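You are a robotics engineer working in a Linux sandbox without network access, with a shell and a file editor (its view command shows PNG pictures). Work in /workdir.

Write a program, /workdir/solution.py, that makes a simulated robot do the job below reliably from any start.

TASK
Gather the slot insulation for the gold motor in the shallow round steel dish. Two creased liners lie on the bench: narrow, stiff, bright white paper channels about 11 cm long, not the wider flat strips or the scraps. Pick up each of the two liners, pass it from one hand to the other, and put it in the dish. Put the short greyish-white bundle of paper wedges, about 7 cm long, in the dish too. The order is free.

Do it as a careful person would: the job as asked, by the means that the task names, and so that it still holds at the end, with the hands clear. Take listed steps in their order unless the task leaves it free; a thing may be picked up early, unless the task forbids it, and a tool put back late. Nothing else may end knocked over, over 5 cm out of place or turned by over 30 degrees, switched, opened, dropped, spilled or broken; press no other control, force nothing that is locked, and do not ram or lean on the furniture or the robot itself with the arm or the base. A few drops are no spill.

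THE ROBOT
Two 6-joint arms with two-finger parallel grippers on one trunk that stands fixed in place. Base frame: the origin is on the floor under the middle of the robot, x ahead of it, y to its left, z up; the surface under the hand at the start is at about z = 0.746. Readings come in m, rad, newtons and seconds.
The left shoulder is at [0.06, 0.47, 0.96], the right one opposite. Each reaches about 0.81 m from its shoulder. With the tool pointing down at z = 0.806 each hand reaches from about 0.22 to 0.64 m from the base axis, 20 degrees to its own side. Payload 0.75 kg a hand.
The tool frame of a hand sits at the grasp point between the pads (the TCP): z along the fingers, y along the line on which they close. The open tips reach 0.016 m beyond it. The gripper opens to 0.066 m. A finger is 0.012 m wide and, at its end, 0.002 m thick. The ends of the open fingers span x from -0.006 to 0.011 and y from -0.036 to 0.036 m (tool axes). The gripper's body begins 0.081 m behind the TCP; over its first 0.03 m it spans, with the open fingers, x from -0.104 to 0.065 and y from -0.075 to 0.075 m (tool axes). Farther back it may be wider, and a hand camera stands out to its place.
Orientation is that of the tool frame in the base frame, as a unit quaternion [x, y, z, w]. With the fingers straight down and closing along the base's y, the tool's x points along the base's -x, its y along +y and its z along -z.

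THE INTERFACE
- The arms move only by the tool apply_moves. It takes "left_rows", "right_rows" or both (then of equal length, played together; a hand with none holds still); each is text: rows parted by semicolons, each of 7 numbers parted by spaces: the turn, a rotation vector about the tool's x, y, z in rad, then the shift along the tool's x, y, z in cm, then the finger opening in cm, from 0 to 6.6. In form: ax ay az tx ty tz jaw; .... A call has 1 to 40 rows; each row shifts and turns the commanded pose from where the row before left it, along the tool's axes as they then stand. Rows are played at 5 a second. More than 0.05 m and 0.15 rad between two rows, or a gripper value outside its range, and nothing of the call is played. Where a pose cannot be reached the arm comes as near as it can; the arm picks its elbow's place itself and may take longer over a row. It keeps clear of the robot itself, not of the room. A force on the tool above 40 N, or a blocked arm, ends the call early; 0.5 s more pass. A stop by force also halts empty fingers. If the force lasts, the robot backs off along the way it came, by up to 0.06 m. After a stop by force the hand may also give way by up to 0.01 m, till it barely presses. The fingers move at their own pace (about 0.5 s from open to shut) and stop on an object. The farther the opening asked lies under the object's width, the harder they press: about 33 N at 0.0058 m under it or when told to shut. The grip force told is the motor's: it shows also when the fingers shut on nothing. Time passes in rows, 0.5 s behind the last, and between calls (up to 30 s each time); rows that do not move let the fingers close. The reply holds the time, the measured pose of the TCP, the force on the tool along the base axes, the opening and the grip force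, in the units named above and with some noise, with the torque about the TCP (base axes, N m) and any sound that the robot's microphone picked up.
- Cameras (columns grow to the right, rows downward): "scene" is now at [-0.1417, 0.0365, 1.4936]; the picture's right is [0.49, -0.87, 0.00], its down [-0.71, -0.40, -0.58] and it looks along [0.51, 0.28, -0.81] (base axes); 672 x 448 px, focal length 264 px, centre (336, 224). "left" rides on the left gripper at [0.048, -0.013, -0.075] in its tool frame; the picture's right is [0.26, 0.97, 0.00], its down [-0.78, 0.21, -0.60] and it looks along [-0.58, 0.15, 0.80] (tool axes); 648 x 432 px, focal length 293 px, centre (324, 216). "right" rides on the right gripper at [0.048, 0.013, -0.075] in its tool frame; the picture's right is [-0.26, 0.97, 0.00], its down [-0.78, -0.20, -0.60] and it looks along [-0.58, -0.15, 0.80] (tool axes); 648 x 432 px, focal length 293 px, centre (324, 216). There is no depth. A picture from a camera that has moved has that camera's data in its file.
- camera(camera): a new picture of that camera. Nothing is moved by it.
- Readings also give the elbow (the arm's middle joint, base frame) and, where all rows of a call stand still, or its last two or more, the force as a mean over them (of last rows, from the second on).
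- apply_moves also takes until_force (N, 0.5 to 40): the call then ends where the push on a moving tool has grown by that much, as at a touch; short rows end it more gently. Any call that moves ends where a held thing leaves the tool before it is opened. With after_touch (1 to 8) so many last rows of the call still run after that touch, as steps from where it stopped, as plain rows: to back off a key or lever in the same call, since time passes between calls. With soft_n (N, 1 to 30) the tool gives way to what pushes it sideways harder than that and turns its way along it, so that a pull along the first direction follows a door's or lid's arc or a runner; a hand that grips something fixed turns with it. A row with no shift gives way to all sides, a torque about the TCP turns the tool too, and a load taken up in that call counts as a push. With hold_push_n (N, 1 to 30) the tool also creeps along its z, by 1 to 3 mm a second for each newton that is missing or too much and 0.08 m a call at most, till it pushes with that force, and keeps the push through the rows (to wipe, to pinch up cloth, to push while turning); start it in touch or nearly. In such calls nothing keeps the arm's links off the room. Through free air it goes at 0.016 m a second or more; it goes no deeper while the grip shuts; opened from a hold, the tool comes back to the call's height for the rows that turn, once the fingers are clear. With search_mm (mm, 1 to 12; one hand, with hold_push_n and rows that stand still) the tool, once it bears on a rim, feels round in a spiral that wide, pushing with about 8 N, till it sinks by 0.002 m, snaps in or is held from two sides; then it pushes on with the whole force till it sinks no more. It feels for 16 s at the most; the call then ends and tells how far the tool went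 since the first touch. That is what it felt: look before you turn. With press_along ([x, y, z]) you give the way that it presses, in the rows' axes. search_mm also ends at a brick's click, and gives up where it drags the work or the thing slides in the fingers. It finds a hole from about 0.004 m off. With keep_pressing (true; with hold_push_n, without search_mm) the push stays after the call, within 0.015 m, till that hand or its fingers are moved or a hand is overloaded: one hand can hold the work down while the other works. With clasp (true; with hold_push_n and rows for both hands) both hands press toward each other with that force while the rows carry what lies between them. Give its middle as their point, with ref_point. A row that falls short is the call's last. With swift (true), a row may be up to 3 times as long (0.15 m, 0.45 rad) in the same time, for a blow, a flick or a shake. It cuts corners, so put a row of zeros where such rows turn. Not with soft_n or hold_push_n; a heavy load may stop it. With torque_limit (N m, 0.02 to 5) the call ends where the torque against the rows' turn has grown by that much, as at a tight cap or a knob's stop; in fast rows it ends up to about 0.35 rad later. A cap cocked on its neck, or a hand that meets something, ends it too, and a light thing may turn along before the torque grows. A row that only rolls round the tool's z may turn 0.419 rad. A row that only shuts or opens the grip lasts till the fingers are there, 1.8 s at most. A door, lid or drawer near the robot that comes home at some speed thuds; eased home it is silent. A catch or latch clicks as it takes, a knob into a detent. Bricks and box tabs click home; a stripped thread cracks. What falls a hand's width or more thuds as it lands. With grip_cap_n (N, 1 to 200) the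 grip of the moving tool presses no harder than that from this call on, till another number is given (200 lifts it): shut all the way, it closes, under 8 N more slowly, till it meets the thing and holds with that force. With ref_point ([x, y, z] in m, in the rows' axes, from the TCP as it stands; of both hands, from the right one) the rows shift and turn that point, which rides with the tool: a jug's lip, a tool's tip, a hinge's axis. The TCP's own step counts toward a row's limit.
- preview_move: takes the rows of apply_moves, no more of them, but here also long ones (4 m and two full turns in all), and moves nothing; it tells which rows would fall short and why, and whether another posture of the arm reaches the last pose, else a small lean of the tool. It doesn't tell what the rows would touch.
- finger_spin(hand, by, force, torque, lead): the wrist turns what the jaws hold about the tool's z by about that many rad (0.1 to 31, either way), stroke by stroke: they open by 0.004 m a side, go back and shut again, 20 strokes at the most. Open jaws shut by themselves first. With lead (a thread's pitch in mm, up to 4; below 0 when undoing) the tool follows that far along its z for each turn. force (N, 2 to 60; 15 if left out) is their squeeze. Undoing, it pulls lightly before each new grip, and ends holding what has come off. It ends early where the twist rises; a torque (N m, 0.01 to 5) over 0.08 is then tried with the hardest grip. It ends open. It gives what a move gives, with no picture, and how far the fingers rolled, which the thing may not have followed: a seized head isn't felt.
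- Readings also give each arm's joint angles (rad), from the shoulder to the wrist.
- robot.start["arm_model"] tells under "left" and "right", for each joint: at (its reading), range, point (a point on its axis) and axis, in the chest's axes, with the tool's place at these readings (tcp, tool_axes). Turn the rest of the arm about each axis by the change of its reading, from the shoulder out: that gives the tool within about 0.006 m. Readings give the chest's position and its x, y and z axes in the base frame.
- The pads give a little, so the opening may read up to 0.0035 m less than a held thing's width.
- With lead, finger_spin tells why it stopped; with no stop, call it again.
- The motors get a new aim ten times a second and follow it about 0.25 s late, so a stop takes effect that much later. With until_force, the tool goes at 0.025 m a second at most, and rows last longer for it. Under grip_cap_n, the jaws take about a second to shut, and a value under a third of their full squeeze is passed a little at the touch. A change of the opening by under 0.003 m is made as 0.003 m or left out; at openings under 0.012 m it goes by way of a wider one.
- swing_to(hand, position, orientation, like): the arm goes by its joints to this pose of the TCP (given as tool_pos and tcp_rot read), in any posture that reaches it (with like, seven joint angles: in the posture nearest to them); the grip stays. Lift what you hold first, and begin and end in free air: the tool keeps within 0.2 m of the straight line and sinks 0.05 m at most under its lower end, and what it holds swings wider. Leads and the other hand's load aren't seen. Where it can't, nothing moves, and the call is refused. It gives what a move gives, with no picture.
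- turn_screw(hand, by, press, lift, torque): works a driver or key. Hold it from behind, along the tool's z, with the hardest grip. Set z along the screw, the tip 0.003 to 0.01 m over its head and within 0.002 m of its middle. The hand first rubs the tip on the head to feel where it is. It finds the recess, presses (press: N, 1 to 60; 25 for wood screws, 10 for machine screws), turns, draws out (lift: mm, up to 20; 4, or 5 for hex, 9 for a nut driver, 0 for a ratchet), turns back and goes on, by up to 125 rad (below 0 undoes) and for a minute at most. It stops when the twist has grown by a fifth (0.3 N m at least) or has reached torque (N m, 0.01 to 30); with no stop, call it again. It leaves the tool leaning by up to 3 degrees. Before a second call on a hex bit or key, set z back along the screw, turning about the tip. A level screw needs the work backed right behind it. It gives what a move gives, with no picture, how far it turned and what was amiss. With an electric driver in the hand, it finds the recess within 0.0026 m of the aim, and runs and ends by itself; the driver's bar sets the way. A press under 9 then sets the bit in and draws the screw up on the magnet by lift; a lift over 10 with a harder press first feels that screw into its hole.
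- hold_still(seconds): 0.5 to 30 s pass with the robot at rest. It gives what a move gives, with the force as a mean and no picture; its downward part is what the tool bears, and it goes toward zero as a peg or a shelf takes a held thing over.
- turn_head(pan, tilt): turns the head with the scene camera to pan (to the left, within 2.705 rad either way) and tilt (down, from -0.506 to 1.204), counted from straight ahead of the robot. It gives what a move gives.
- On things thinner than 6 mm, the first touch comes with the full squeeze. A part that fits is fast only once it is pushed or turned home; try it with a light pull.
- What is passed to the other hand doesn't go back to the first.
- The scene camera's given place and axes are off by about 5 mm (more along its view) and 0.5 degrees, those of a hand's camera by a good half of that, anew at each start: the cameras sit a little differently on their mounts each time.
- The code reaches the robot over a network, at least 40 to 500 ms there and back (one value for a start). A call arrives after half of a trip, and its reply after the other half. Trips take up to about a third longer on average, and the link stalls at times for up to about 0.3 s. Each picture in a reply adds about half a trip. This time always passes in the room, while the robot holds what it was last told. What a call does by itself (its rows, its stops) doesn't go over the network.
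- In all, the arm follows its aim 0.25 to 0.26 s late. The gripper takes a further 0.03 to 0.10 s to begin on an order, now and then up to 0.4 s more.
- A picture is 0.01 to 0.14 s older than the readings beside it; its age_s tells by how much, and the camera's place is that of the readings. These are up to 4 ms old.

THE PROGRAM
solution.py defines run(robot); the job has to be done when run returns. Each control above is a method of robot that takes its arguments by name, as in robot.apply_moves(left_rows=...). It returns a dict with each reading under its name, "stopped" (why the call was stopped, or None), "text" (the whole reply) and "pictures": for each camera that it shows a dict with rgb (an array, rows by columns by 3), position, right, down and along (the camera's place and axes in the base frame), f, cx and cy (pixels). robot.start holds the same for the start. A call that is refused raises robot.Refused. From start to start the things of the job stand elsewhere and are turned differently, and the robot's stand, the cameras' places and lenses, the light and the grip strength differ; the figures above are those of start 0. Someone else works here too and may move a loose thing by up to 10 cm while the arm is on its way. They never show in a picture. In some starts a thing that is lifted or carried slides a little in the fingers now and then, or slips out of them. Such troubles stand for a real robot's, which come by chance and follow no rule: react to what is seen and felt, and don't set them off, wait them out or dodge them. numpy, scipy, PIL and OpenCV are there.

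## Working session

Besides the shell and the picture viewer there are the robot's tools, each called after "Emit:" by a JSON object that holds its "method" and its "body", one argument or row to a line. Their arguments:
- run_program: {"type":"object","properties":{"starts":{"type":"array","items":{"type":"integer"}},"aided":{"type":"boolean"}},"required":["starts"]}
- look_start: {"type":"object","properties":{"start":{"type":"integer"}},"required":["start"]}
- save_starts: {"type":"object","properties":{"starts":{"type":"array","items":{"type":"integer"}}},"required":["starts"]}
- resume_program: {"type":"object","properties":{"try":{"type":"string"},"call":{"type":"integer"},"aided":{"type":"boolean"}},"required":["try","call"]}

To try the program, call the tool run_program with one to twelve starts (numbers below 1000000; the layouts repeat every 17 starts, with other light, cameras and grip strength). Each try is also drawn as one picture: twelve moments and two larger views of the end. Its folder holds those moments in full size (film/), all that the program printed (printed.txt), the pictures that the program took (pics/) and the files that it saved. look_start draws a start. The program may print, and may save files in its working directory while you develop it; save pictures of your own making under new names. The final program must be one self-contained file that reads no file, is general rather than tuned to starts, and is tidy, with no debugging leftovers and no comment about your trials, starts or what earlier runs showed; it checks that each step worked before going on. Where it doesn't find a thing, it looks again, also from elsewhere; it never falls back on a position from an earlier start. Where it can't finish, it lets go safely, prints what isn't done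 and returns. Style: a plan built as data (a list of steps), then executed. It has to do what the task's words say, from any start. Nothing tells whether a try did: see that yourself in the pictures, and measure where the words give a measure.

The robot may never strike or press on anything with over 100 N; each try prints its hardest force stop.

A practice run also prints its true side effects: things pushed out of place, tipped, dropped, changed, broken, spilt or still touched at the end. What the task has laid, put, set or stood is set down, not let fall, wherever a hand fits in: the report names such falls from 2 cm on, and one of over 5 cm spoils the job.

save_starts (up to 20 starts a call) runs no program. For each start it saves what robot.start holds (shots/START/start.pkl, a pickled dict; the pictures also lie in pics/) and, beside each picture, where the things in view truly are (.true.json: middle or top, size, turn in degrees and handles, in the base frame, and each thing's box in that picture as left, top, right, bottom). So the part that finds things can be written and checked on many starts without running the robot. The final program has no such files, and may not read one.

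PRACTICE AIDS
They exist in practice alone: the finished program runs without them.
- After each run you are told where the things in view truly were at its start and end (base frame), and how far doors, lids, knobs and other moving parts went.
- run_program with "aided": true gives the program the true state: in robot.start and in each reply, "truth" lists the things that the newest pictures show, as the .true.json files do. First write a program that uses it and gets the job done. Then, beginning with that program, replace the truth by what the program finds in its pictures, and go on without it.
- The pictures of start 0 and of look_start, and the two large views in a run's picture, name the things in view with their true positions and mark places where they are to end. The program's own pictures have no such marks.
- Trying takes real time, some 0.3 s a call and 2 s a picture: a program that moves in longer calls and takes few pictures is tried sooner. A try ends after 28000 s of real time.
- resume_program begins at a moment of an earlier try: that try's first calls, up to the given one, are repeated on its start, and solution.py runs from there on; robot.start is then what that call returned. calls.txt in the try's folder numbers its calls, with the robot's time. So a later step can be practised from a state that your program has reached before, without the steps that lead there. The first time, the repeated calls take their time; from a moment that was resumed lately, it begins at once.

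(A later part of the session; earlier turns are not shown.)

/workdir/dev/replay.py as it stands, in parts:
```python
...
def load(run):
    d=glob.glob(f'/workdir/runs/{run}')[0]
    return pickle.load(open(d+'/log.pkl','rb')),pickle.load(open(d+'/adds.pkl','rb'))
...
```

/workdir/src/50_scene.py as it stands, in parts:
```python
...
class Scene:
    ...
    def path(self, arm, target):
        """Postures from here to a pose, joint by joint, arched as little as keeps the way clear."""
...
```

```bash
cd /workdir && cat src/60_choices* && ls runs | tail -30 && cat runs/079_start560518/notes.txt 2>/dev/null | tail -60
```

```text
# ---------------------------------------------------------------- choosing poses

SAME_WAY, HALF_TURN, OVERTURN = np.eye(4), pose(turn=(0, 0, np.pi)), pose(turn=(0, np.pi, 0))

# Where a hand stands off from its working pose, to look or to clear the other hand.
FAR_LOOK, NEAR_LOOK = pose((0.02, 0, -0.1)), pose((0.004, 0, -0.045))
TAKER_LOOK, DISH_LOOK = pose((0.032, 0, -0.07), (0, 0.26, 0)), pose((0.025, 0, -0.17))
BACK_OFF = pose((0, 0, -0.075))

# Where along a bar the fingers may pinch it, the best first, and how they may lean along it or cant across it.
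MIDDLE_SPOTS, END_SPOTS, TAKE_SPOTS = (0.0, 0.012), (0.039, 0.042, 0.046), (0.002, 0.014, 0.026)
PICK_LEANS = np.radians((0, 8, -8, 16, -16, 23, -23, 30, -30, -36, -41))
PICK_CANTS = np.radians((0, 6, -6, 12, -12))
TAKE_LEANS = np.radians((-15, -20, -24, -28, -32, -36, -41, -46))
USUAL_LEAN, TAKE_DEPTH = np.radians(-20), 0.009
RAKE_SPOTS, RAKE_BEYOND, RAKE_LEAN, RAKE_PULL = (0.033, 0.016, 0.0), 0.016, np.radians(-44), 0.06

# How a finger pushes over a liner that stands on its edge.
NUDGE_BESIDE, NUDGE_DEPTH, BRUSH_ASIDE = 0.014, 0.003, 0.025

# How much wider than a thing the fingers open around it.
PICK_ROOM, SNUG_ROOM, TAKE_ROOM, RELEASE_ROOM = 0.014, 0.004, 0.022, 0.008

# Where no surface guides the tips, the fingers have to be set well, or the liner may roll out of a firm hold.
FREE_TOLERANCE, TIP_CLEARANCE, FIRM_WIDTH = (0.0025, 0.001, 0.0018), 0.0007, 0.0132

LINER_SPACING, DISH_TILTS, LEDGE_INSET = 0.022, (0.0, 0.1, 0.2), 0.016


class Choice(NamedTuple):
    cost: float = np.inf
    option: object = None


def cheapest(options, further_cost):
    """The best of some pairs of cost and option, working out further costs only where they may matter."""
    best = Choice()
    for cost, option in sorted(options, key=itemgetter(0)):
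        if cost >= best.cost:
            break
        cost += further_cost(option)
        if cost < best.cost:
            best = Choice(cost, option)
    return best


def required(choice, what):
    if choice.option is None:
        raise Setback(f"there is no safe pose to {what}")
    return choice.option


def pinch(along, depth, lean):
    """The tool in a bar's frame, leant along it, with the tips `depth` past a point on its axis."""
    return pose((along, 0, 0), (0, lean, 0)) @ pose((0, 0, depth)) @ pose(-FINGER_TIP)


def low_pinch(shape, along, lean):
    """The pinch whose tips are level with a lying bar's underside."""
    return pinch(along, shape.half[2] / np.cos(lean) - 0.005 * abs(np.tan(lean)), lean)


def lean_cost(lean):
    return (lean / 0.55) ** 2 + 20 * max(abs(lean) - 0.63, 0)


def cant_cost(cant, lean):
    """The upper finger of a canted hand gets hold of less, and of only a corner if the hand leans too."""
    return abs(cant) * (10 + 60 * (abs(cant) + abs(lean)))


def overhang(shape, grip, opening):
    """How far the lowest corner of the fingers lies under a thing's underside."""
    return carry(grip, finger_points(opening))[..., 2].max() - shape.half[2]


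def pinch_spots(shape, destination):
    """A liner that is still to be passed is held by one end, all else near its middle."""
    if shape is BUNDLE or destination is place_in_dish:
        return MIDDLE_SPOTS
    return END_SPOTS[1:2] if destination is place_on_ledge else END_SPOTS


def grip_to_pick(scene, arm, thing, destination, like=None, skew=SAME_WAY):
    """The best grip in which to pick a thing up for a destination; with `like`, the best close to that one."""
    width, options = 2 * thing.shape.half[1], []
    for (rank, along), lean in product(enumerate(pinch_spots(thing.shape, destination)), PICK_LEANS):
        for end, cant in product((SAME_WAY, HALF_TURN), PICK_CANTS):
            grip = end @ pose(turn=(cant, 0, 0)) @ low_pinch(thing.shape, along, lean)
            if like is None or gap(like, grip)[1] < 0.3:
                options.append((0.4 * rank ** 2 + lean_cost(lean) + cant_cost(cant, lean), (grip, along, lean)))

    @cache
    def onward(along, lean):
        return destination(scene, arm, thing, low_pinch(thing.shape, along, lean)).cost if destination else 0.0

    def risk(option):
        tool = thing.pose @ option[0] @ inv(skew)
        stages = [(tool, width + PICK_ROOM), (raised(tool, LIFT), width)]
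        stages += [(tool @ FAR_LOOK, FULL_OPENING)] * (like is None)
        worst = max(scene.risk(arm, *stage, but=thing) for stage in stages)
        return worst + 0.1 * gap(arm.ahead, tool)[1] + onward(*option[1:]) if worst < np.inf else worst

    best = cheapest(options, risk)
    return best._replace(option=best.option and best.option[0])


def set_down_risk(scene, arm, thing, tool):
    opening = 2 * thing.shape.half[1] + RELEASE_ROOM
    return max(scene.risk(arm, raised(tool, height), opening, but=thing) for height in (0, LIFT))


def place_in_dish(scene, arm, thing, grip=None):
    """The best place for a thing in the dish's frame: the liners side by side, else on top of what is there."""
    grip = thing.grip if grip is None else grip
    shape, inside = thing.shape, [other for other in scene.things if other.in_dish]
    top = min((other.pose[2, 3] - other.shape.half[2] for other in inside), default=0.0)
    turns = [pose((0, 0, top - shape.half[2]), (0, 0, yaw)) for yaw in np.radians(range(0, 360, 10))]
    if shape is BUNDLE:
        rests = [(30 * along, turn @ pose((along, 0, 0))) for turn in turns for along in (0, 0.012)]
    elif not inside:
        rests = [(0.5 * (side == 0), turn @ pose((0, side * LINER_SPACING / 2, 0)))
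                 for turn in turns for side in (-1, 0, 1)]
    else:
        rests = [(1.5, turn) for turn in turns]
        if len(inside) == 1 and inside[0].shape is LINER and inside[0].pose[:2, 3].any():
            rests += [(0.0, HALF_TURN @ inside[0].pose @ end) for end in (SAME_WAY, HALF_TURN)]
    options = [(cost + 8 * tilt, rest @ pose((0, 0, -shape.half[0] * np.sin(tilt)), (0, -tilt, 0)))
               for cost, rest in rests for tilt in DISH_TILTS]

    def risk(place):
        tool = scene.dish @ place @ grip
        tool = raised(tool, max(carry(place @ grip, finger_points(0))[..., 2].max(), 0))
        return 0.05 * gap(arm.ahead, tool)[1] + set_down_risk(scene, arm, thing, tool)

    return cheapest([entry for entry in options if arm.chain.reaches(scene.dish @ entry[1] @ grip)], risk)


def grip_to_take(scene, arm, thing):
    """The grip in which a hand best takes a liner over, for putting it in the dish afterwards."""
    options = [(0.4 * rank + lean_cost(lean - USUAL_LEAN), pinch(along, TAKE_DEPTH, lean))
               for rank, along in enumerate(TAKE_SPOTS) for lean in TAKE_LEANS]
    return cheapest(options, lambda grip: place_in_dish(scene, arm, thing, grip).cost)


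def wrist_cost(arm, tool):
    """Small corrections need large turns of a wrist that is nearly straight."""
    posture = arm.chain.solve(tool)
    return np.inf if posture is None else dread(abs(posture[4]), 0.2) + 0.2 * posture[3] ** 2


def place_to_meet(scene, giver, thing, taking):
    """Where a liner is best handed over: level, over the bench, with the hands facing each other."""
    hands = [(giver, thing.grip, BACK_OFF), (scene.other(giver), OVERTURN @ taking, TAKER_LOOK)]
    across, options = pose(turn=(giver.outward * np.pi / 2, 0, 0)), []
    for x, y, height in product(np.arange(0.26, 0.45, 0.04), np.arange(-0.2, 0.21, 0.05), (0.14, 0.18, 0.22, 0.26)):
        cost = 3 * height + 15 * np.clip(0.03 - scene.over_bench((x, y)), 0, 0.2) + 10 * max(PLATE_FRONT + 0.14 - x, 0)
        cost += 10 * max(0.18 - norm(scene.dish[:2, 3] - (x, y)), 0)
        for yaw in np.radians(range(-45, 46, 15)):
            place = pose((x, y, scene.bench + height), (0, 0, yaw)) @ across
            options.append((cost + sum(wrist_cost(arm, place @ grip) for arm, grip, _ in hands), place))

    def risk(place):
        return sum(max(scene.risk(arm, raised(place @ grip @ stage, -0.015), FULL_OPENING)
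                       for stage in (SAME_WAY, apart)) for arm, grip, apart in hands)

    return cheapest(options, risk)


def place_on_bench(scene, arm, thing, picker):
    """A free place on the bench for a held thing, from where the hand `picker` can pick it up."""
    shape, options = thing.shape, []
    usual = low_pinch(shape, pinch_spots(shape, None)[0], USUAL_LEAN)
    seen = np.vstack(scene.bench_points)
    for x, y in product(*[np.arange(low, high, 0.025) for low, high in zip(seen.min(axis=0)[:2], seen.max(axis=0))]):
        within = scene.over_bench((x, y))
        for yaw in np.radians(range(0, 360, 15)) if within > -0.005 else ():
            place = lying((x, y, scene.bench + shape.half[2]), yaw)
            if arm.chain.reaches(place @ thing.grip):
                room = scene.room(carry(place, shape.points), but=thing)
                options.append((dread(room, 0.02) + 10 * max(0.03 - within, 0), place))

    def risk(place):
        again = min(set_down_risk(scene, picker, thing, place @ end @ usual) for end in (SAME_WAY, HALF_TURN))
        return again + set_down_risk(scene, arm, thing, place @ thing.grip) if again < np.inf else again

    return cheapest(options, risk)


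def place_on_ledge(scene, arm, thing, grip=None):
    """A place for a liner on the robot's own plate, with the held end jutting out over the front edge."""
    grip = thing.grip if grip is None else grip
    middle = (PLATE_FRONT - LEDGE_INSET, 0, PLATE_TOP + LINER.half[2])
    free = not any(other.on_ledge for other in scene.loose() if other is not thing)
    options = [(0.0, lying(middle, yaw)) for yaw in (0, np.pi) if free and thing.shape is LINER]
    return cheapest(options, lambda place: set_down_risk(scene, arm, thing, place @ grip))


def rake_pull(arm, thing):
    toward = (arm.chain.shoulder - thing.pose[:3, 3]) * (1, 1, 0)
    return RAKE_PULL * toward / norm(toward)


def grip_to_rake(scene, arm, thing):
    """Where shut fingers that lean out from the shoulder best stand behind a liner."""
    x, y, _ = carry(inv(thing.pose), arm.chain.shoulder)
    leaning = pose(turn=(0, 0, np.arctan2(y, x))) @ low_pinch(LINER, 0, RAKE_LEAN)
    options = [(0.6 * rank, shifted(leaning, np.copysign((along, RAKE_BEYOND, 0), (x, -y, 0))))
               for rank, along in enumerate(RAKE_SPOTS) if thing.shape is LINER]
    places = [shifted(thing.pose, share * rake_pull(arm, thing)) for share in (0, 0.5, 1)]
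    return cheapest(options, lambda grip: max(set_down_risk(scene, arm, thing, place @ grip) for place in places))


def place_nearer(scene, arm, thing):
    """About where a liner gets to when its nearer end is raked in and the other trails after."""
    cost, grip = grip_to_rake(scene, arm, thing)
    ends = [carry(thing.pose, (side * RAKE_SPOTS[0], 0, 0)) for side in (-1, 1)]
    lead, trail = sorted(ends, key=lambda end: norm(end - arm.chain.shoulder))
    run = lead + rake_pull(arm, thing) - trail
    return Choice() if grip is None else Choice(cost, lying(trail + run / 2, np.arctan2(run[1], run[0])))


def grip_to_nudge(scene, arm, thing):
    """Where shut fingers best stand beside a liner that is on its edge, with their camera over it."""
    beside = (0, -np.copysign(NUDGE_BESIDE, arm.mount[1, 3]), 0)
    options = [(lean_cost(lean), end @ shifted(pinch(0, NUDGE_DEPTH, lean), beside))
               for lean in PICK_LEANS for end in (SAME_WAY, HALF_TURN)]
    return cheapest(options, lambda grip: max(scene.risk(arm, thing.pose @ grip @ stage, 2 * NUDGE_BESIDE, but=thing)
                                              for stage in (SAME_WAY, FAR_LOOK)))


def vantage(scene, arm, tool, stand_off):
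    """The pose from which to look before going down to `tool`, or as near to it as the arm gets."""
    views = [(3 * share, blend(tool @ stand_off, raised(tool, LIFT), share)) for share in np.linspace(0, 1, 5)]
    return required(cheapest(views, lambda view: scene.risk(arm, view, arm.width)), "look from")


065_start313900
065_start404920
065_start540227
065_start560518
065_start565568
065_start703988
065_start738875
065_start917801
066_start560518
066_start738875
067_start560518
068_start560518
069_start560518
070_start560518
071_start560518
072_start560518
073_start560518
074_start560518
075_start560518
076_start3
076_start560518
076_start738875
077_start738875
078_start20
078_start3
078_start4
078_start560518
079_start11
079_start20
079_start560518
199 #35 liner ok 0.88 d [-5.1  8.2 10.5] r [1.2 0.1 0.7] skew [-2.4  4.5 -0.3] sz [-0.3  3.1] play [-0.6 -0.2 -0.3]
206 travel right arch 0.32 off [0.1 1.1 2.4] [  0.1 -95.7  92.3   0.2  93.1   0.2]
207 lay [314.4  71.3 750.7] 60.0
209 travel left arch 0.0 off [-0.1  0.4  0.4] [ -56.8  -49.7   75.5    0.2   63.9 -116.6]
223 lower [ 0.6 -1.8 22.1] lag 0.0 Fz 11.0 4.8
228 travel left arch 0.0 off [1.  0.9 1.6] [  0.  -95.6  92.4   0.2  92.9   0.3]
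229 SETBACK stood on its edge
229 540s withdraw
234 546s survey
236 survey 0 dish [471.7 -49.9 759.4] can [ 543.7 -305.9  747. ] [310.9  49.1] [ 413.2 -188.2]
236 plan 1 1.32
236 plan 2 1.73
236 547s pick_up left 1
237 travel left arch 0.0 off [ 0.1 -2.6 -0.7] [-53.4 -50.4  76.3  -0.   64.   64.6]
238 #36 liner ok 0.96 d [  9.9  20.3 -12.1] r [ 0.2 -0.3  1.4] skew [-0.5 -0.3 -0.4] sz [-0.  -0.8] play [-0.1  0.  -0.1]
240 #37 liner ok 0.98 d [ 12.  16. -10.] r [ 0.5 -0.3  1.6] skew [-2.4 -1.6 -0.2] sz [-0.  -1.3] play [ 0.2 -0.1  0.1]
243 #38 liner ok 0.96 d [13.3 16.  -9.5] r [ 0.8 -0.1  1.1] skew [-2.9 -1.5 -0.6] sz [-0.1 -1.2] play [-0.3 -0.2  0.3]
248 lower [0.1 0.2 0.3] lag 0.0 Fz 4.6 4.6
249 #39 liner ok 0.97 d [13.7 15.8 -9.2] r [ 1.1 -0.2  0.8] skew [-3.1 -1.5 -0.9] sz [-0.3 -1.2] play [ 0.1 -0.2  0.5]
249 touch [ 0.2 -0.3 -0.1] grip [0. 0. 0.]
249 set [ 0.2 -0.3 -0.1]
250 closed left 13.9 14.6
251 578s hand_over right 1
251 meet [ 300.   -0. 1000.] -15.0 lean -24.0
252 travel left arch 0.0 off [ 1.   0.4 -1. ] [-39.7 -49.4  89.1  73.6 -70.7  42.1]
253 travel right arch 0.08 off [-0.5  0.2 -1.5] [ 70.8 -71.1 128.3   5.8 -57.5  87.3]
254 #40 liner ok 0.85 d [10.9  3.1 21.5] r [-0.9  0.2  3. ] skew [ 0.7 -0.  -1.2] sz [-0.   3.6] play [ 0.  -0.1 -0. ]
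256 #41 liner ok 0.75 d [ -3.  -12.2  20. ] r [ 1.8 -2.1  4.8] skew [-2.3  0.9  0.2] sz [-0.  -6.4] play [-0.2  0.4  0.4]
258 #42 liner ok 0.59 d [-0.8 -9.9 17.5] r [ 3.1 -3.9  5.8] skew [-0.2  1.1  0.6] sz [-0.1 -4. ] play [-0.1  1.2 -0.1]
259 take [ 0.9 -0.1  1. ] [ 0.3  0.1 -0.2]
260 closed right 13.9 14.4
264 travel left arch 0.0 off [-1.1  0.  -0.5] [  0.2 -95.6  92.8  -0.2  93.1   0.5]
265 622s put_in_dish right 1
266 travel right arch 0.0 off [-1.4  1.2 -2.4] [ 53.4 -59.6  85.3 -13.1  42.7  32. ]
267 #43 dish ok 0.92 d [ 5.9 -3.2  0. ] r [ 0.7 -0.3  0. ] skew [ 3.8  0.5 -1.9] sz [ 0.  -0.8] play [ 0.  0. -0.]
268 #44 liner ok 0.87 d [ 4. -0. -3.] r [ 0.1 -0.7 -0.4] skew [0. 0. 0.] sz [0.  6.1] play [-0.1  0.1  0.3]
270 #45 dish ok 0.89 d [10.2  2.4 -0.5] r [ 1.3  0.5 -0. ] skew [ 3.1 -0.6 -3.3] sz [ 1.4 -0.8] play [ 0.6 -0.1 -0.3]
272 #46 dish ok 0.79 d [10.6  1.8 -1. ] r [ 1.2  0.6 -0. ] skew [ 3.4 -0.6 -3.4] sz [1.4 0.5] play [-0.   0.3 -0.1]
282 lower [0.9 0.9 9.4] lag 9.0 Fz 11.0 5.2
282 placed [ -4.4 -10.7 -13. ] wanted [-5.5 -9.5 -3.7] [ 46.9 -30.3  61.9  -5.2  33.7  23.9]
286 travel right arch 0.08 off [-0.4  1.1 -0.1] [  0.3 -95.7  92.8  -0.1  92.8   0.2]
287 658s pick_up right 2
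288 travel right arch 0.08 off [-0.8 -0.1  0.9] [ 58.2 -62.6 109.  -45.6  38.1  98.9]
289 #47 wedge ok 0.83 d [ 9.7 -0.1 -9.3] r [0.1 1.  3.7] skew [-0.6 -4.3 -0.8] sz [-1.   1.9] play [-0.  -0.  -0.1]
291 #48 wedge ok 0.81 d [ 6.5 -0.6 -9.2] r [0.2 1.2 4.3] skew [-0.2 -3.4 -0.6] sz [-1.4  2. ] play [-0.2  0.1  0. ]
294 #49 wedge ok 0.75 d [ 2.2 -0.1 -8.8] r [0.3 2.  4.2] skew [-0.2 -2.1 -0.9] sz [-2.8  1. ] play [-1.4  0.2 -0.1]
301 lower [0.4 0.6 2.4] lag 3.0 Fz 13.1 5.8
302 #50 wedge ok 0.75 d [ 2.3 -1.  -7.7] r [0.3 1.8 4. ] skew [ 0.4 -2.8 -1.7] sz [-3.3  0.1] play [1.  0.7 0.1]
302 touch [-0.1  1.5 -1.3] grip [  0. -30.   0.]
302 set [-0.1  1.5 -1.3]
303 closed right 20.1 16.6
304 688s put_in_dish right 2
305 travel right arch 0.0 off [-0.8 -0.8 -3. ] [ 47.9 -65.7  96.1  -8.9  29.8  15. ]
306 #51 dish ok 1.0 d [ 1.  -6.8  2.9] r [ 0.7 -0.3  0. ] skew [ 3.6  1.4 -2.4] sz [ 0.2 -1.1] play [0. 0. 0.]
308 #52 dish ok 0.96 d [ 2.5 -1.2  2.5] r [ 1.3  0.1 -0. ] skew [ 2.7  0.6 -3.6] sz [ 1.3 -1.6] play [ 0.5 -0.2 -0.2]
310 #53 dish ok 0.88 d [ 2.7 -1.8  2.4] r [ 1.   0.2 -0. ] skew [ 2.9  0.7 -3.6] sz [ 1.3 -1.3] play [-0.1  0.3  0. ]
316 lower [0.6 0.1 0.8] lag 0.0 Fz 5.8 5.6
316 placed [  0.6  -0.1 -15.2] wanted [  0.    0.  -14.4] [ 44.2 -35.6  72.9   3.7  20.3   4.3]
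320 travel right arch 0.08 off [ 2.4 -0.4  2.4] [  0.2 -95.7  92.3  -0.3  92.5  -0.3]
321 717s confirm
```

```bash
cd /workdir && grep -n -A14 "lay_flat" runs/079_start560518/notes.txt | head -70; grep -n -A12 "lay_flat" runs/078_start560518/notes.txt | head -50; grep -n -A12 "lay_flat" runs/079_start20/notes.txt | head -30; cat src/30_shapes*
```

```text
52: 73 175s lay_flat right 0
53- 74 travel right arch 0.0 off [0.8 0.3 0.8] [ 51.7 -62.5  99.1  11.9  40.  142.3]
54- 75 #10 liner NO 0.48 d [ -6.    2.2 -22.9] r [-0.   0.1  4.9] skew [ 0.  -0.1 -1.2] sz [-0.4 -0.1] play [ 0.   0.  -0.2]
55- 75 #11 liner ok 1.0 d [-1.3 13.9 17.1] r [-0.   0.   4.8] skew [ 0.4 -1.  -1.1] sz [-0.   2.1] play [-0.1  0.   0.1]
56- 77 #12 liner ok 0.97 d [-1.9  4.7  7. ] r [-0.3  0.1  5.3] skew [-0.  -3.6 -0.9] sz [-0.6  5.5] play [ 0.4 -0.4  0.2]
57- 79 #13 liner ok 0.97 d [1.5 2.6 8.6] r [-0.7  0.5  5.1] skew [-2.1 -4.6 -1.8] sz [-0.8  5.7] play [-0.1 -1.3  0.3]
58- 86 lower [-0.6 -0.6  0. ] lag 0.0 Fz 3.6 5.2
59- 87 SETBACK stopped in row 1 (right hand): the force on the tool passed its limit at 40 N (the readings are from after the stop); the commanded pose is now the measured one
60- 87 213s withdraw
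61- 94 travel right arch 0.0 off [-2.8  0.9 -2.3] [  0.2 -95.6  93.1   0.   93.2   0.1]
62- 95 228s survey
63- 97 survey 0 dish [478.6 -50.3 752.1] can [ 550.6 -306.3  739.9] [ 322.5 -103.3] [237.   30.9] [ 419.8 -190.2]
64- 97 plan 0 0.59
65- 97 plan 1 3.5
66- 97 plan 2 1.9
67: 97 229s lay_flat right 0
68- 98 travel right arch 0.0 off [ 0.4  1.1 -0.6] [ 45.2 -62.7 102.2  15.4  38.5 -47.3]
69- 99 #14 liner NO 0.42 d [ 6.3 18.   3.3] r [ 0.  -0.   4.6] skew [-0.4  0.8 -1.2] sz [-0. -0.] play [0.1 0.  0. ]
70- 99 #15 liner ok 0.81 d [ 3.   7.2 15.1] r [ 0.1 -0.1  4.8] skew [ 0.1  0.8 -1.3] sz [-0.1  2.1] play [0.  0.  0.1]
71-101 #16 liner ok 0.96 d [ 0.8  6.9 13. ] r [ 0.2 -0.5  4.5] skew [-1.   1.5 -1.5] sz [-0.3  3.5] play [-0.4 -0.1 -0.2]
72-103 #17 liner ok 0.99 d [ 0.5  6.5 10.8] r [ 0.3 -0.7  4.4] skew [-1.1  2.3 -1.7] sz [-0.4  4.5] play [-0.3 -0.  -0.2]
73-112 lower [-0.3 -0.3 -0.2] lag 0.0 Fz 6.5 5.3
74-116 travel right arch 0.0 off [ 2.8 -1.4  3.8] [ -0.1 -95.5  91.8  -0.2  92.8   0.7]
75-117 278s confirm
76-119 279s survey
77-121 survey 0 dish [478.5 -49.4 752.1] can [ 550.5 -305.4  739.9] [ 308.9 -100.7] [237.   30.9] [ 418.3 -190.1]
78-121 plan 0 2.81
79-121 plan 1 3.47
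80-121 plan 2 1.88
81-121 282s pick_up left 0
54: 76 178s lay_flat right 0
55- 77 travel right arch 0.0 off [-1.4 -1.4 -2.5] [ 51.4 -62.9 100.5  12.5  39.6 142. ]
56- 78 #10 liner NO 0.49 d [ -5.6   2.7 -19.9] r [-0.1  0.1  5. ] skew [ 0.  -0.  -1.3] sz [-0.3 -0.1] play [ 0.   0.  -0.1]
57- 78 #11 liner ok 1.0 d [-1.1 13.8 17.8] r [-0.  0.  5.] skew [ 0.4 -1.  -1.1] sz [-0.   2.1] play [-0.1  0.   0.1]
58- 80 #12 liner ok 0.98 d [-1.6  4.8  7.1] r [-0.1  0.2  5.6] skew [-0.1 -3.4 -0.8] sz [-0.7  5.9] play [ 0.4 -0.3  0.2]
59- 88 lower [-1.6 -0.1 -1. ] lag 0.0 Fz 5.9 5.9
60- 92 travel right arch 0.0 off [-0.1  0.   0.1] [  0.2 -95.6  92.7  -0.2  92.8   0.5]
61- 93 226s confirm
62- 95 227s survey
63- 97 survey 0 dish [478.9 -50.  752.2] can [ 550.9 -306.   740.1] [ 319.7 -108.7] [236.5  31.1] [ 420.  -190.3]
64- 97 plan 0 2.92
65- 97 plan 1 3.51
66- 97 plan 2 1.88
--
79:108 273s lay_flat right 0
80-109 travel right arch 0.0 off [0.7 1.8 0.7] [ 45.1 -63.9 103.8  15.2  37.7 -47.3]
81-110 #15 liner NO 0.44 d [ 6.3 19.4 -0.8] r [0.1 0.  4.8] skew [-0.3  0.8 -1.3] sz [-0.1 -0.2] play [ 0.  0. -0.]
82-110 #16 liner ok 0.83 d [ 2.1  8.8 11.8] r [-0.1  0.1  4.9] skew [-0.6  1.4 -1.2] sz [-0.2  2.4] play [0.  0.  0.1]
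83-112 #17 liner ok 0.91 d [ 0.3  8.2 11.7] r [-0.1 -0.5  4.9] skew [-1.6  1.5 -1. ] sz [-0.4  4.1] play [-0.4  0.  -0.1]
84-119 lower [-1.2 -0.1  0.3] lag 0.0 Fz 4.3 5.5
85-123 travel right arch 0.0 off [0.9 0.6 1.2] [ -0.3 -95.6  92.4   0.6  92.8  -0.7]
86-124 318s confirm
87-126 319s survey
88-128 survey 0 dish [477.1 -50.5 753.2] can [ 549.1 -306.5  740.1] [ 306.2 -106.1] [236.5  31.1] [ 419.7 -190.3]
89-128 plan 0 2.87
90-128 plan 1 3.47
91-128 plan 2 1.91
50: 57 140s lay_flat left 0
51- 59 travel left arch 0.0 off [-0.1 -0.8  2. ] [-61.4 -39.9  58.6   4.7  64.1 146.2]
52- 60 #10 liner ok 0.59 d [0.2 7.3 7.2] r [0.  0.1 1.5] skew [-0.2  0.5 -0.4] sz [0.1 0. ] play [0.  0.  0.1]
53- 60 #11 liner ok 0.99 d [-2.8  5.9  6. ] r [ 0.2 -0.2  1.5] skew [ 0.2 -0.6 -0.3] sz [-0.2  2.7] play [0. 0. 0.]
54- 62 #12 liner ok 0.99 d [-0.2  5.6  5.5] r [ 0.3 -0.4  1.6] skew [0.7 0.4 0. ] sz [-0.5  4.3] play [-0.3  0.   0. ]
55- 64 #13 liner ok 0.98 d [0.7 5.6 5.5] r [ 0.5 -0.4  1.3] skew [ 1.   0.8 -0.1] sz [-0.6  5.1] play [-0.2  0.1 -0. ]
56- 72 lower [-0.5  2.2 -0. ] lag 0.0 Fz 3.9 4.85
57- 77 travel left arch 0.0 off [0.3 0.2 1.4] [ -0.1 -95.6  92.5   0.2  93.   -0.3]
58- 78 197s confirm
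59- 80 198s survey
60- 82 survey 0 dish [513.7 121.8 753.1] can [ 561.7 -238.2  739.7] [338.2  22.5] [349.9 256.5] [ 419.5 -120.7]
61- 82 plan 0 2.66
62- 82 plan 1 7.64
# ---------------------------------------------------------------- shapes

class Bar:
    """A pale prism, with its length along x and its middle as origin."""

    def __init__(self, name, size, bevel, roughness, whiteness):
        self.name, self.half, self.roughness, self.whiteness = name, np.array(size) / 2, roughness, whiteness
        self.size_doubt, self.girth_axes = np.array([0.01, 0.03]) * roughness, (0, 1, 1)
        _, y, z = self.half
        quarter = np.array([(y, z - bevel[1]), (y - bevel[0], z)])
        self.section = np.vstack([quarter, quarter[::-1] * (-1, 1), -quarter, quarter[::-1] * (1, -1)])
        self.points = np.array(list(product(np.linspace(-1, 1, 9), (-1, 0, 1), (-1, 1)))) * self.half

    def outline(self, eye):
        """Points and tangents on the two upper rims and on what `eye` sees of the ends, and the part of each."""
        edges = np.roll(self.section, -1, axis=0) - self.section
        facing = ((eye[1:] - self.section) * edges[:, ::-1] * (1, -1)).sum(axis=1) > 0
        first = np.argmax(facing & ~np.roll(facing, 1))
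        ring = self.section[(first + np.arange(9)) % 8]
        front, back = ring[:facing.sum() + 1], ring[facing.sum():]
        end = self.half[0] if eye[0] > 0 else -self.half[0]
        along = np.linspace(-0.9, 0.9, 16) * end
        parts = [(np.c_[along, np.tile(rim, (16, 1))], np.tile((1.0, 0, 0), (16, 1))) for rim in self.section[[4, 7]]]
        for x, chain in [(-end, front), (end, front)] + [(end, back)] * int(abs(eye[0]) > self.half[0]):
            run = np.r_[0, np.cumsum(norm(np.diff(chain, axis=0), axis=1))]
            at = np.linspace(0.25, 0.75, 6) * run[-1]
            points = np.c_[np.full(6, x), np.interp(at, run, chain[:, 0]), np.interp(at, run, chain[:, 1])]
            parts.append((points, np.tile(points[-1] - points[0], (6, 1))))
        points, tangents = map(np.vstack, zip(*parts))
        return points, tangents, np.minimum(np.arange(len(points)) // 16, 2)


class Face:
    """The flat wall of a liner that is held out. It looks broader where the bevel beside it is lit alike."""

    name, roughness, size_doubt, girth_axes = "liner", 1.0, (0.005, 0.06), (0, 1, 0)
    half = np.array([0.114, 0.013, 0.0068]) / 2

    def outline(self, eye):
        """Points and tangents on the two creases and the two ends, and the part that each belongs to.

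        Where `eye` looks into the channel, the end of the wall behind shows as well.
        """
        sides = [(x, y, -1) for y in (-1, 1) for x in np.linspace(-0.9, 0.9, 16)]
        ends = [(x, y, -1) for x in (-1, 1) for y in np.linspace(-0.6, 0.6, 8)]
        if eye[0] - self.half[0] > -0.3 * eye[2]:
            ends += [(1, y, 1) for y in np.linspace(-0.6, 0.6, 5)]
        tangents = np.repeat(np.eye(3)[:2], (len(sides), len(ends)), axis=0)
        return (sides + ends) * self.half, tangents, np.minimum(np.arange(len(tangents)) // 16, 2)


class Dish:
    """The dish, with the middle of its floor as origin and z down."""

    name, roughness, size_doubt, girth_axes = "dish", 1.5, (0.015, 0.045), (0, 0, 1)
    floor_radius, rim_radius, depth, floor_height = 0.0615, 0.0745, 0.029, 0.013

    def outline(self, eye):
        """Points and tangents on the rim and on what shows of the floor's edge, and the part that each belongs to."""
        angles = np.linspace(0, 2 * np.pi, 80, endpoint=False)
        ring = np.c_[np.cos(angles), np.sin(angles), np.zeros(80)]
        floor = ring[::2] * self.floor_radius
        at_rim = floor + (eye - floor) * self.depth / max(-eye[2], self.depth)
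        points = np.vstack([ring * self.rim_radius - (0, 0, self.depth - 0.001),
                            floor[norm(at_rim[:, :2], axis=1) < self.rim_radius - 0.012]])
        return points, np.cross((0, 0, 1), points), np.minimum(np.arange(len(points)) // 20, 4)

    def wall_distance(self, points):
        height = np.clip(-points[:, 2], 0, self.depth)
        radius = self.floor_radius + (self.rim_radius - 0.002 - self.floor_radius) * np.sqrt(height / self.depth)
        return np.hypot(norm(points[:, :2], axis=1) - radius, points[:, 2] + height) - 0.001


class Ledge:
    """The dark front face of the robot's plate, with the middle of its upper edge as origin and z down."""

    name, roughness, size_doubt, girth_axes = "edge of the robot's plate", 1.0, (0.01, 0.015), (0, 1, 1)
    height = 0.065

    def outline(self, eye):
        """Points and tangents on the lower and the fainter upper edge, and the part that each belongs to."""
        points = [(0, y, z) for z, count in ((self.height, 48), (0, 16)) for y in np.linspace(-0.16, 0.16, count)]
        return np.array(points), np.tile((0, 1.0, 0), (64, 1)), np.arange(64) // 24


LINER = Bar("liner", (0.112, 0.015, 0.0074), bevel=(0.002, 0.0012), roughness=1.0, whiteness=0.98)
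LINER_ON_EDGE = Bar("liner", (0.112, 0.0074, 0.015), bevel=(0.0012, 0.002), roughness=1.0, whiteness=0.98)
BUNDLE = Bar("wedge bundle", (0.068, 0.021, 0.014), bevel=(0.002, 0.003), roughness=2.5, whiteness=0.72)
LINER_BACK, DISH, LEDGE = Face(), Dish(), Ledge()
CAN_RADIUS, CAN_HEIGHT = 0.079, 0.17


def finger_points(opening):
    """Corners of the two fingers' cross-sections, from the tips up, in the tool frame."""
    return np.array([[FINGER_TIP + (x, side * (opening / 2 + thick), -h)
                      for h in (0, 0.015, 0.03, 0.04, 0.05, 0.065, 0.08)
                      for x in (-0.005 - 0.3 * h, 0.005 + 0.2 * h if h < 0.06 else 0.024)
                      for thick in (min(0.11 * h, 0.006), min(0.0025 + 0.48 * h, 0.026))] for side in (-1, 1)])


def finger_edges(opening):
    """Points and tangents on the edges of the two finger tips as their own camera sees them."""
    points, tangents = [], []
    for side in (-1, 1):
        corners = np.array([(0.0115, 0.0128, -0.006), (0.0071, 0.0033, 0.016), (0.0071, 0.0005, 0.016),
                            (-0.0027, 0.0004, 0.016), (-0.0158, 0.0041, -0.02)])
        corners[:, 1] = side * (corners[:, 1] + opening / 2)
        for a, b in corners[[(0, 1), (2, 3), (3, 4)]]:
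            points.append(a + np.linspace(0.15, 0.85, 10)[:, None] * (b - a))
            tangents.append(np.tile((b - a) * side, (10, 1)))
    return np.vstack(points), np.vstack(tangents)
```

```bash
cd /workdir && python3 - <<'E'
import pickle
L=pickle.load(open('runs/079_start560518/log.pkl','rb'))
print(type(L),len(L))
for i in range(78,91):
    e=L[i]
    print(i, [ (x if not isinstance(x,dict) else {k:(v if k!='text' else '') for k,v in x.items() if k.startswith('right') and 'joint' not in k and 'elbow' not in k or k in('stopped','time_s','grip_cap_n')}) for x in e])
E
ls runs/079_start560518/pics | head -60
```

```text
<class 'list'> 324
78 ['apply_moves', {'right_rows': '0.002950 0.009167 0.004665 -0.148157 0.079229 0.526979 6.600000; 0.000922 0.015746 -0.001512 -0.374913 0.051318 1.132148 6.600000; -0.003134 0.014045 -0.000335 -0.459889 0.112995 1.087513 6.600000; -0.002745 0.005728 0.000160 -0.239394 0.069659 0.478425 6.600000; 0.000000 0.000000 0.000000 0.000000 0.000000 0.000000 6.600000'}, {'stopped': None, 'time_s': 200.2, 'right_tool_pos': [0.3044, -0.1023, 0.7846], 'right_tcp_rot': [0.782, 0.6, 0.134, -0.105], 'right_ft_force': [2.7, 3.4, 6.7], 'right_ft_torque': [-0.26, 0.23, 0.14], 'right_grip_width': 0.0657, 'right_grip_force': 0.1}]
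79 ['camera', {}, {'stopped': None}]
80 ['apply_moves', {'right_rows': '0.000000 0.000000 0.000000 0.000000 0.000000 0.000000 0.000000; 0.000000 0.000000 0.000000 0.000000 0.000000 0.000000 0.000000', 'grip_cap_n': 16}, {'stopped': None, 'time_s': 204.3, 'right_tool_pos': [0.3049, -0.1036, 0.7832], 'right_tcp_rot': [0.783, 0.599, 0.135, -0.104], 'right_ft_force': [2.6, 3.3, 5.4], 'right_mean force': [0.77, 1.4, 5.08], 'right_ft_torque': [-0.2, 0.13, 0.11], 'right_grip_width': 0.0, 'right_grip_force': 0.0}]
81 ['apply_moves', {'right_rows': '0.013933 0.012171 0.006489 -0.225129 0.217596 0.240846 0.000000; 0.014178 0.013953 0.004061 -0.053138 0.159269 0.130379 0.000000; 0.000000 0.000000 0.000000 0.000000 -0.000000 0.000000 0.000000'}, {'stopped': None, 'time_s': 205.5, 'right_tool_pos': [0.3077, -0.1037, 0.7803], 'right_tcp_rot': [0.781, 0.596, 0.138, -0.124], 'right_ft_force': [1.9, 4.3, 6.2], 'right_ft_torque': [-0.21, 0.23, 0.13], 'right_grip_width': 0.0, 'right_grip_force': 0.0}]
82 ['apply_moves', {'right_rows': '0.001619 -0.001474 0.000652 -0.092911 0.005947 0.128215 0.000000; 0.001993 -0.001229 -0.000215 -0.079877 -0.021370 0.130056 0.000000; 0.000000 0.000000 0.000000 0.000000 -0.000000 0.000000 0.000000'}, {'stopped': None, 'time_s': 206.8, 'right_tool_pos': [0.3071, -0.1044, 0.7771], 'right_tcp_rot': [0.781, 0.596, 0.138, -0.124], 'right_ft_force': [0.5, 2.9, 4.3], 'right_ft_torque': [-0.02, -0.03, 0.03], 'right_grip_width': 0.0, 'right_grip_force': 0.1}]
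83 ['apply_moves', {'right_rows': '-0.000833 0.006025 -0.001427 0.311215 0.118922 0.055661 0.000000; 0.001787 -0.001335 0.000412 -0.057307 0.020195 0.138339 0.000000; 0.000000 0.000000 0.000000 0.000000 0.000000 0.000000 0.000000'}, {'stopped': None, 'time_s': 208.0, 'right_tool_pos': [0.3065, -0.1053, 0.7728], 'right_tcp_rot': [0.782, 0.597, 0.132, -0.123], 'right_ft_force': [-8.3, -9.5, 5.2], 'right_ft_torque': [0.02, -0.07, 0.03], 'right_grip_width': 0.0, 'right_grip_force': 0.0}]
84 ['apply_moves', {'right_rows': '-0.004013 0.004556 0.000353 -0.007290 0.101969 0.188918 0.000000; -0.001109 0.004189 -0.000392 0.000293 0.029659 0.161022 0.000000; 0.000000 0.000000 0.000000 0.000000 -0.000000 0.000000 0.000000'}, {'stopped': None, 'time_s': 209.2, 'right_tool_pos': [0.3084, -0.1041, 0.7706], 'right_tcp_rot': [0.781, 0.597, 0.137, -0.126], 'right_ft_force': [-3.5, -3.5, 5.9], 'right_ft_torque': [-0.19, 0.25, 0.17], 'right_grip_width': 0.0, 'right_grip_force': 0.0}]
85 ['apply_moves', {'right_rows': '0.000676 -0.001714 -0.002499 -0.049717 -0.141765 0.137672 0.000000; 0.002547 -0.009258 0.001154 -0.463844 -0.174005 0.203309 0.000000; 0.000000 0.000000 0.000000 0.000000 0.000000 0.000000 0.000000'}, {'stopped': None, 'time_s': 210.5, 'right_tool_pos': [0.309, -0.1033, 0.7691], 'right_tcp_rot': [0.782, 0.595, 0.139, -0.126], 'right_ft_force': [3.2, 0.2, 4.2], 'right_ft_torque': [0.08, -0.11, -0.09], 'right_grip_width': 0.0, 'right_grip_force': 0.0}]
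86 ['apply_moves', {'right_rows': '0.001045 -0.002737 -0.000925 -0.108715 -0.055719 0.096114 0.000000; 0.000806 -0.002545 -0.000526 -0.099290 -0.028199 0.104462 0.000000; 0.000000 0.000000 0.000000 -0.000000 -0.000000 0.000000 0.000000'}, {'stopped': None, 'time_s': 211.7, 'right_tool_pos': [0.3067, -0.1052, 0.7661], 'right_tcp_rot': [0.781, 0.596, 0.136, -0.125], 'right_ft_force': [0.8, 1.2, 3.6], 'right_ft_torque': [0.05, -0.05, 0.0], 'right_grip_width': 0.0, 'right_grip_force': 0.1}]
87 ['apply_moves', {'right_rows': '0.000000 0.000000 0.000000 -0.000000 -0.000000 0.000000 2.800000; 0.000000 0.000000 0.000000 -0.000000 -0.000000 0.000000 2.800000', 'grip_cap_n': 16}, {'stopped': 'stopped in row 1 (right hand): the force on the tool passed its limit at 40 N (the readings are from after the stop); the commanded pose is now the measured one', 'time_s': 212.7, 'right_tool_pos': [0.3049, -0.1044, 0.7668], 'right_tcp_rot': [0.781, 0.597, 0.135, -0.124], 'right_ft_force': [1.4, 1.2, 0.4], 'right_mean force': [0.25, 0.34, 6.23], 'right_ft_torque': [-0.11, 0.3, 0.06], 'right_grip_width': 0.0214, 'right_grip_force': 0.1}]
88 ['hold_still', {}, {'stopped': None, 'time_s': 214.3, 'right_tool_pos': [0.3055, -0.1051, 0.7672], 'right_tcp_rot': [0.78, 0.598, 0.135, -0.126], 'right_ft_force': [-3.8, -2.6, 0.7], 'right_mean force': [-3.79, -2.56, 0.58], 'right_ft_torque': [0.15, -0.33, -0.02], 'right_grip_width': 0.0214, 'right_grip_force': 0.0}]
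89 ['apply_moves', {'grip_cap_n': 16}, {'stopped': None, 'time_s': 215.3, 'right_tool_pos': [0.3055, -0.1051, 0.7672], 'right_tcp_rot': [0.78, 0.598, 0.135, -0.126], 'right_ft_force': [-3.8, -2.7, 0.7], 'right_mean force': [-3.9, -2.16, 0.61], 'right_ft_torque': [0.08, -0.28, -0.02], 'right_grip_width': 0.0214, 'right_grip_force': 0.0}]
90 ['swing_to', {}, {'stopped': None, 'time_s': 216.2, 'right_tool_pos': [0.3055, -0.1051, 0.7672], 'right_tcp_rot': [0.78, 0.598, 0.135, -0.126], 'right_ft_force': [-3.8, -3.2, 0.8], 'right_ft_torque': [0.11, -0.34, -0.04], 'right_grip_width': 0.0214, 'right_grip_force': 0.0}]
000_left.json
000_left.png
000_right.json
000_right.png
000_scene.json
000_scene.png
002_left.json
002_left.png
004_right.json
004_right.png
007_scene.json
007_scene.png
010_left.json
010_left.png
012_left.json
012_left.png
016_left.json
016_left.png
021_left.json
021_left.png
031_right.json
031_right.png
037_right.json
037_right.png
041_right.json
041_right.png
069_right.json
069_right.png
080_scene.json
080_scene.png
083_left.json
083_left.png
093_scene.json
093_scene.png
096_right.json
096_right.png
098_right.json
098_right.png
100_right.json
100_right.png
120_scene.json
120_scene.png
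123_right.json
123_right.png
125_right.json
125_right.png
127_right.json
127_right.png
139_right.json
139_right.png
145_scene.json
145_scene.png
147_scene.json
147_scene.png
150_left.json
150_left.png
152_left.json
152_left.png
155_left.json
155_left.png
```

```bash
cd /workdir && cp -r src bak/src_079 && cat dev/ed.py && python3 - <<'E'
import sys; sys.path.insert(0,'dev')
from ed import *
import glob
C=glob.glob('src/60_*')[0]; S=glob.glob('src/70_*')[0]; P=glob.glob('src/80_*')[0]
print(C,S,P)
E
cat src/50_scene*
```

```text
def sub(f,a,b,n=1):
    f=f if f.endswith('.py') else f+'.py'
    s=open('/workdir/src/'+f).read(); assert a in s,(f,a); open('/workdir/src/'+f,'w').write(s.replace(a,b,n))
def func(f,name,new):
    import re; f=f if f.endswith('.py') else f+'.py'
    s=open('/workdir/src/'+f).read(); m=re.search(rf'^(def|class) {name}\b.*?(?=^\S|\Z)',s,re.S|re.M); assert m,name
    open('/workdir/src/'+f,'w').write(s[:m.start()]+(new.strip('\n')+'\n\n\n' if new else '')+s[m.end():])
src/60_choices.py src/70_steps.py src/80_plan.py
# ---------------------------------------------------------------- the scene

@dataclass(eq=False)
class Thing:
    """One of the things to gather. `grip` is the true tool's pose in its frame while it is held."""
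    shape: Bar
    pose: np.ndarray = None
    found: bool = False
    on_edge: bool = False
    grip: np.ndarray = None
    passed_to: Arm = None
    in_dish: bool = False

    @property
    def on_ledge(self):
        return self.found and self.pose[2, 3] > PLATE_TOP - 0.03


GRIPPER_BODY = np.array([*product((-0.028, 0.028), np.linspace(-0.075, 0.075, 5), (-0.115, -0.081)),
                         *product((-0.104, -0.07), (-0.025, 0.025), (-0.14, -0.085)),
                         *product([0.065], (-0.03, 0.03), (-0.1, -0.072))])
LINK_RADIUS = 0.04


def arm_points(arm, posture, opening):
    """Points on the gripper and in the forearm, and how far the arm extends around each."""
    tool, elbow, wrist = arm.chain.place(posture)
    hand = carry(tool, np.vstack([*finger_points(opening), GRIPPER_BODY]))
    links = np.vstack([np.linspace(carry(tool, (0, 0, -0.13)), wrist, 3), np.linspace(wrist, elbow, 8)[1:]])
    return np.vstack([hand, links]), np.r_[np.zeros(len(hand)), np.full(len(links), LINK_RADIUS)]


class Scene:
    """What is known of the bench, the things on it and the two arms."""

    def __init__(self, robot):
        self.link = Link(robot)
        self.arms = [Arm(self.link, "left"), Arm(self.link, "right")]
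        self.things = [Thing(LINER), Thing(LINER), Thing(BUNDLE)]
        self.bench, self.bench_points = ROUGH_BENCH, []
        self.dish, self.can = None, None
        self.tried, self.goals, self.shunned = [], [], []

    def other(self, arm):
        return self.arms[arm is self.arms[0]]

    def holder(self, thing):
        return next((arm for arm in self.arms if arm.load is thing), None)

    def loose(self):
        return [thing for thing in self.things if not thing.in_dish and not self.holder(thing)]

    @property
    def middle(self):
        """The middle of the things seen on the bench; straight ahead while there are none."""
        return np.vstack(self.bench_points or [(0.4, 0, 0)]).mean(axis=0)[:2]

    def over_bench(self, point):
        """How far a point lies within the part of the bench on which things have been seen."""
        hull = cv2.convexHull(np.vstack(self.bench_points)[:, :2].astype(np.float32))
        return cv2.pointPolygonTest(hull, (float(point[0]), float(point[1])), True)

    def room(self, points, radii=0.0, but=None):
        """The least distance from these points to the robot's plate and to what stands on the bench."""
        x, _, z = points.T
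        distances = [solid_distance(x - PLATE_FRONT, z - PLATE_TOP) - PLATE_GUARD]
        if self.can is not None:
            beside = norm(points[:, :2] - self.can[:2], axis=1) - CAN_RADIUS
            distances.append(solid_distance(beside, z - self.bench - CAN_HEIGHT) - CAN_DOUBT)
        if self.dish is not None:
            distances.append(DISH.wall_distance(carry(inv(self.dish), points)) + LIGHT_ALLOWANCE)
        for thing in self.loose():
            if thing.found and thing is not but:
                distances.append(box_distance(carry(inv(thing.pose), points), thing.shape.half) + LIGHT_ALLOWANCE)
        return (np.min(distances, axis=0) - radii).min()

    def risk(self, arm, tool, opening, but=None):
        """How awkward a pose is: near the joints' ends, near obstacles or like one that led to a setback."""
        posture = arm.chain.solve(tool, spare=0.05)
        if posture is None:
            return np.inf
        points, radii = arm_points(arm, posture, opening)
        room = min(self.room(points, radii, but), carry(tool, GRIPPER_BODY)[:, 2].min() - self.bench)
        likeness = sum(np.exp(-norm(np.divide(gap(tool, goal), (0.3, 0.2))))
                       for who, goal in self.shunned if who is arm)
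        strain = dread(arm.chain.spare(posture), 0.16) + STRETCH_COST * max(STRETCHED_BEND - posture[2], 0)
        return strain + dread(room, 0.008) + RETRY_COST * likeness

    def path(self, arm, target):
        """Postures from here to a pose, joint by joint, arched as little as keeps the way clear."""
        begin, end = arm.posture, arm.chain.solve(target)
        if end is None:
            raise Setback(f"the {arm.side} hand does not reach that far")
        other = self.other(arm)
        others, other_radii = arm_points(other, other.posture, other.width)

        def room(posture):
            points, radii = arm_points(arm, posture, max(arm.opening, arm.width))
            if arm.load:
                load = carry(arm.chain.place(posture)[0] @ inv(arm.load.grip), arm.load.shape.points)
                points, radii = np.vstack([points, load]), np.r_[radii, np.zeros(len(load))]
            apart = (cdist(points, others) - radii[:, None] - other_radii).min()
            return min(self.room(points, radii), apart, (points[:, 2] - radii).min() - self.bench - CLUTTER_HEIGHT)

        needed = min(TRAVEL_ROOM, room(begin) - 0.005, room(end) - 0.005)
        least_spare = min(arm.chain.spare(begin), 0) - 0.1
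        for arch, lifting in product(np.arange(0, 0.9, 0.08), LIFTING_JOINTS):
            rows = int((np.abs(end - begin) / JOINT_PACE).max() + 2 * arch / JOINT_PACE[1]) + 3
            postures = [begin + share * (end - begin) - 2 * arch * np.sqrt(share * (1 - share)) * lifting
                        for share in eased(rows)]
            if all(arm.chain.spare(posture) > least_spare and room(posture) >= needed for posture in postures):
                self.arch = arch  #DEV
                return postures
        raise Setback(f"there is no clear way for the {arm.side} hand")


def solid_distance(beside, above):
    """The distance to an upright solid from points that lie so far beside and above it."""
    return np.hypot(beside.clip(0), above.clip(0)) + np.maximum(beside, above).clip(None, 0)


def dread(margin, scale):
    """A cost that grows steeply as a margin is used up."""
    return 6 * np.exp(-margin / scale) if margin > 0 else np.inf
```

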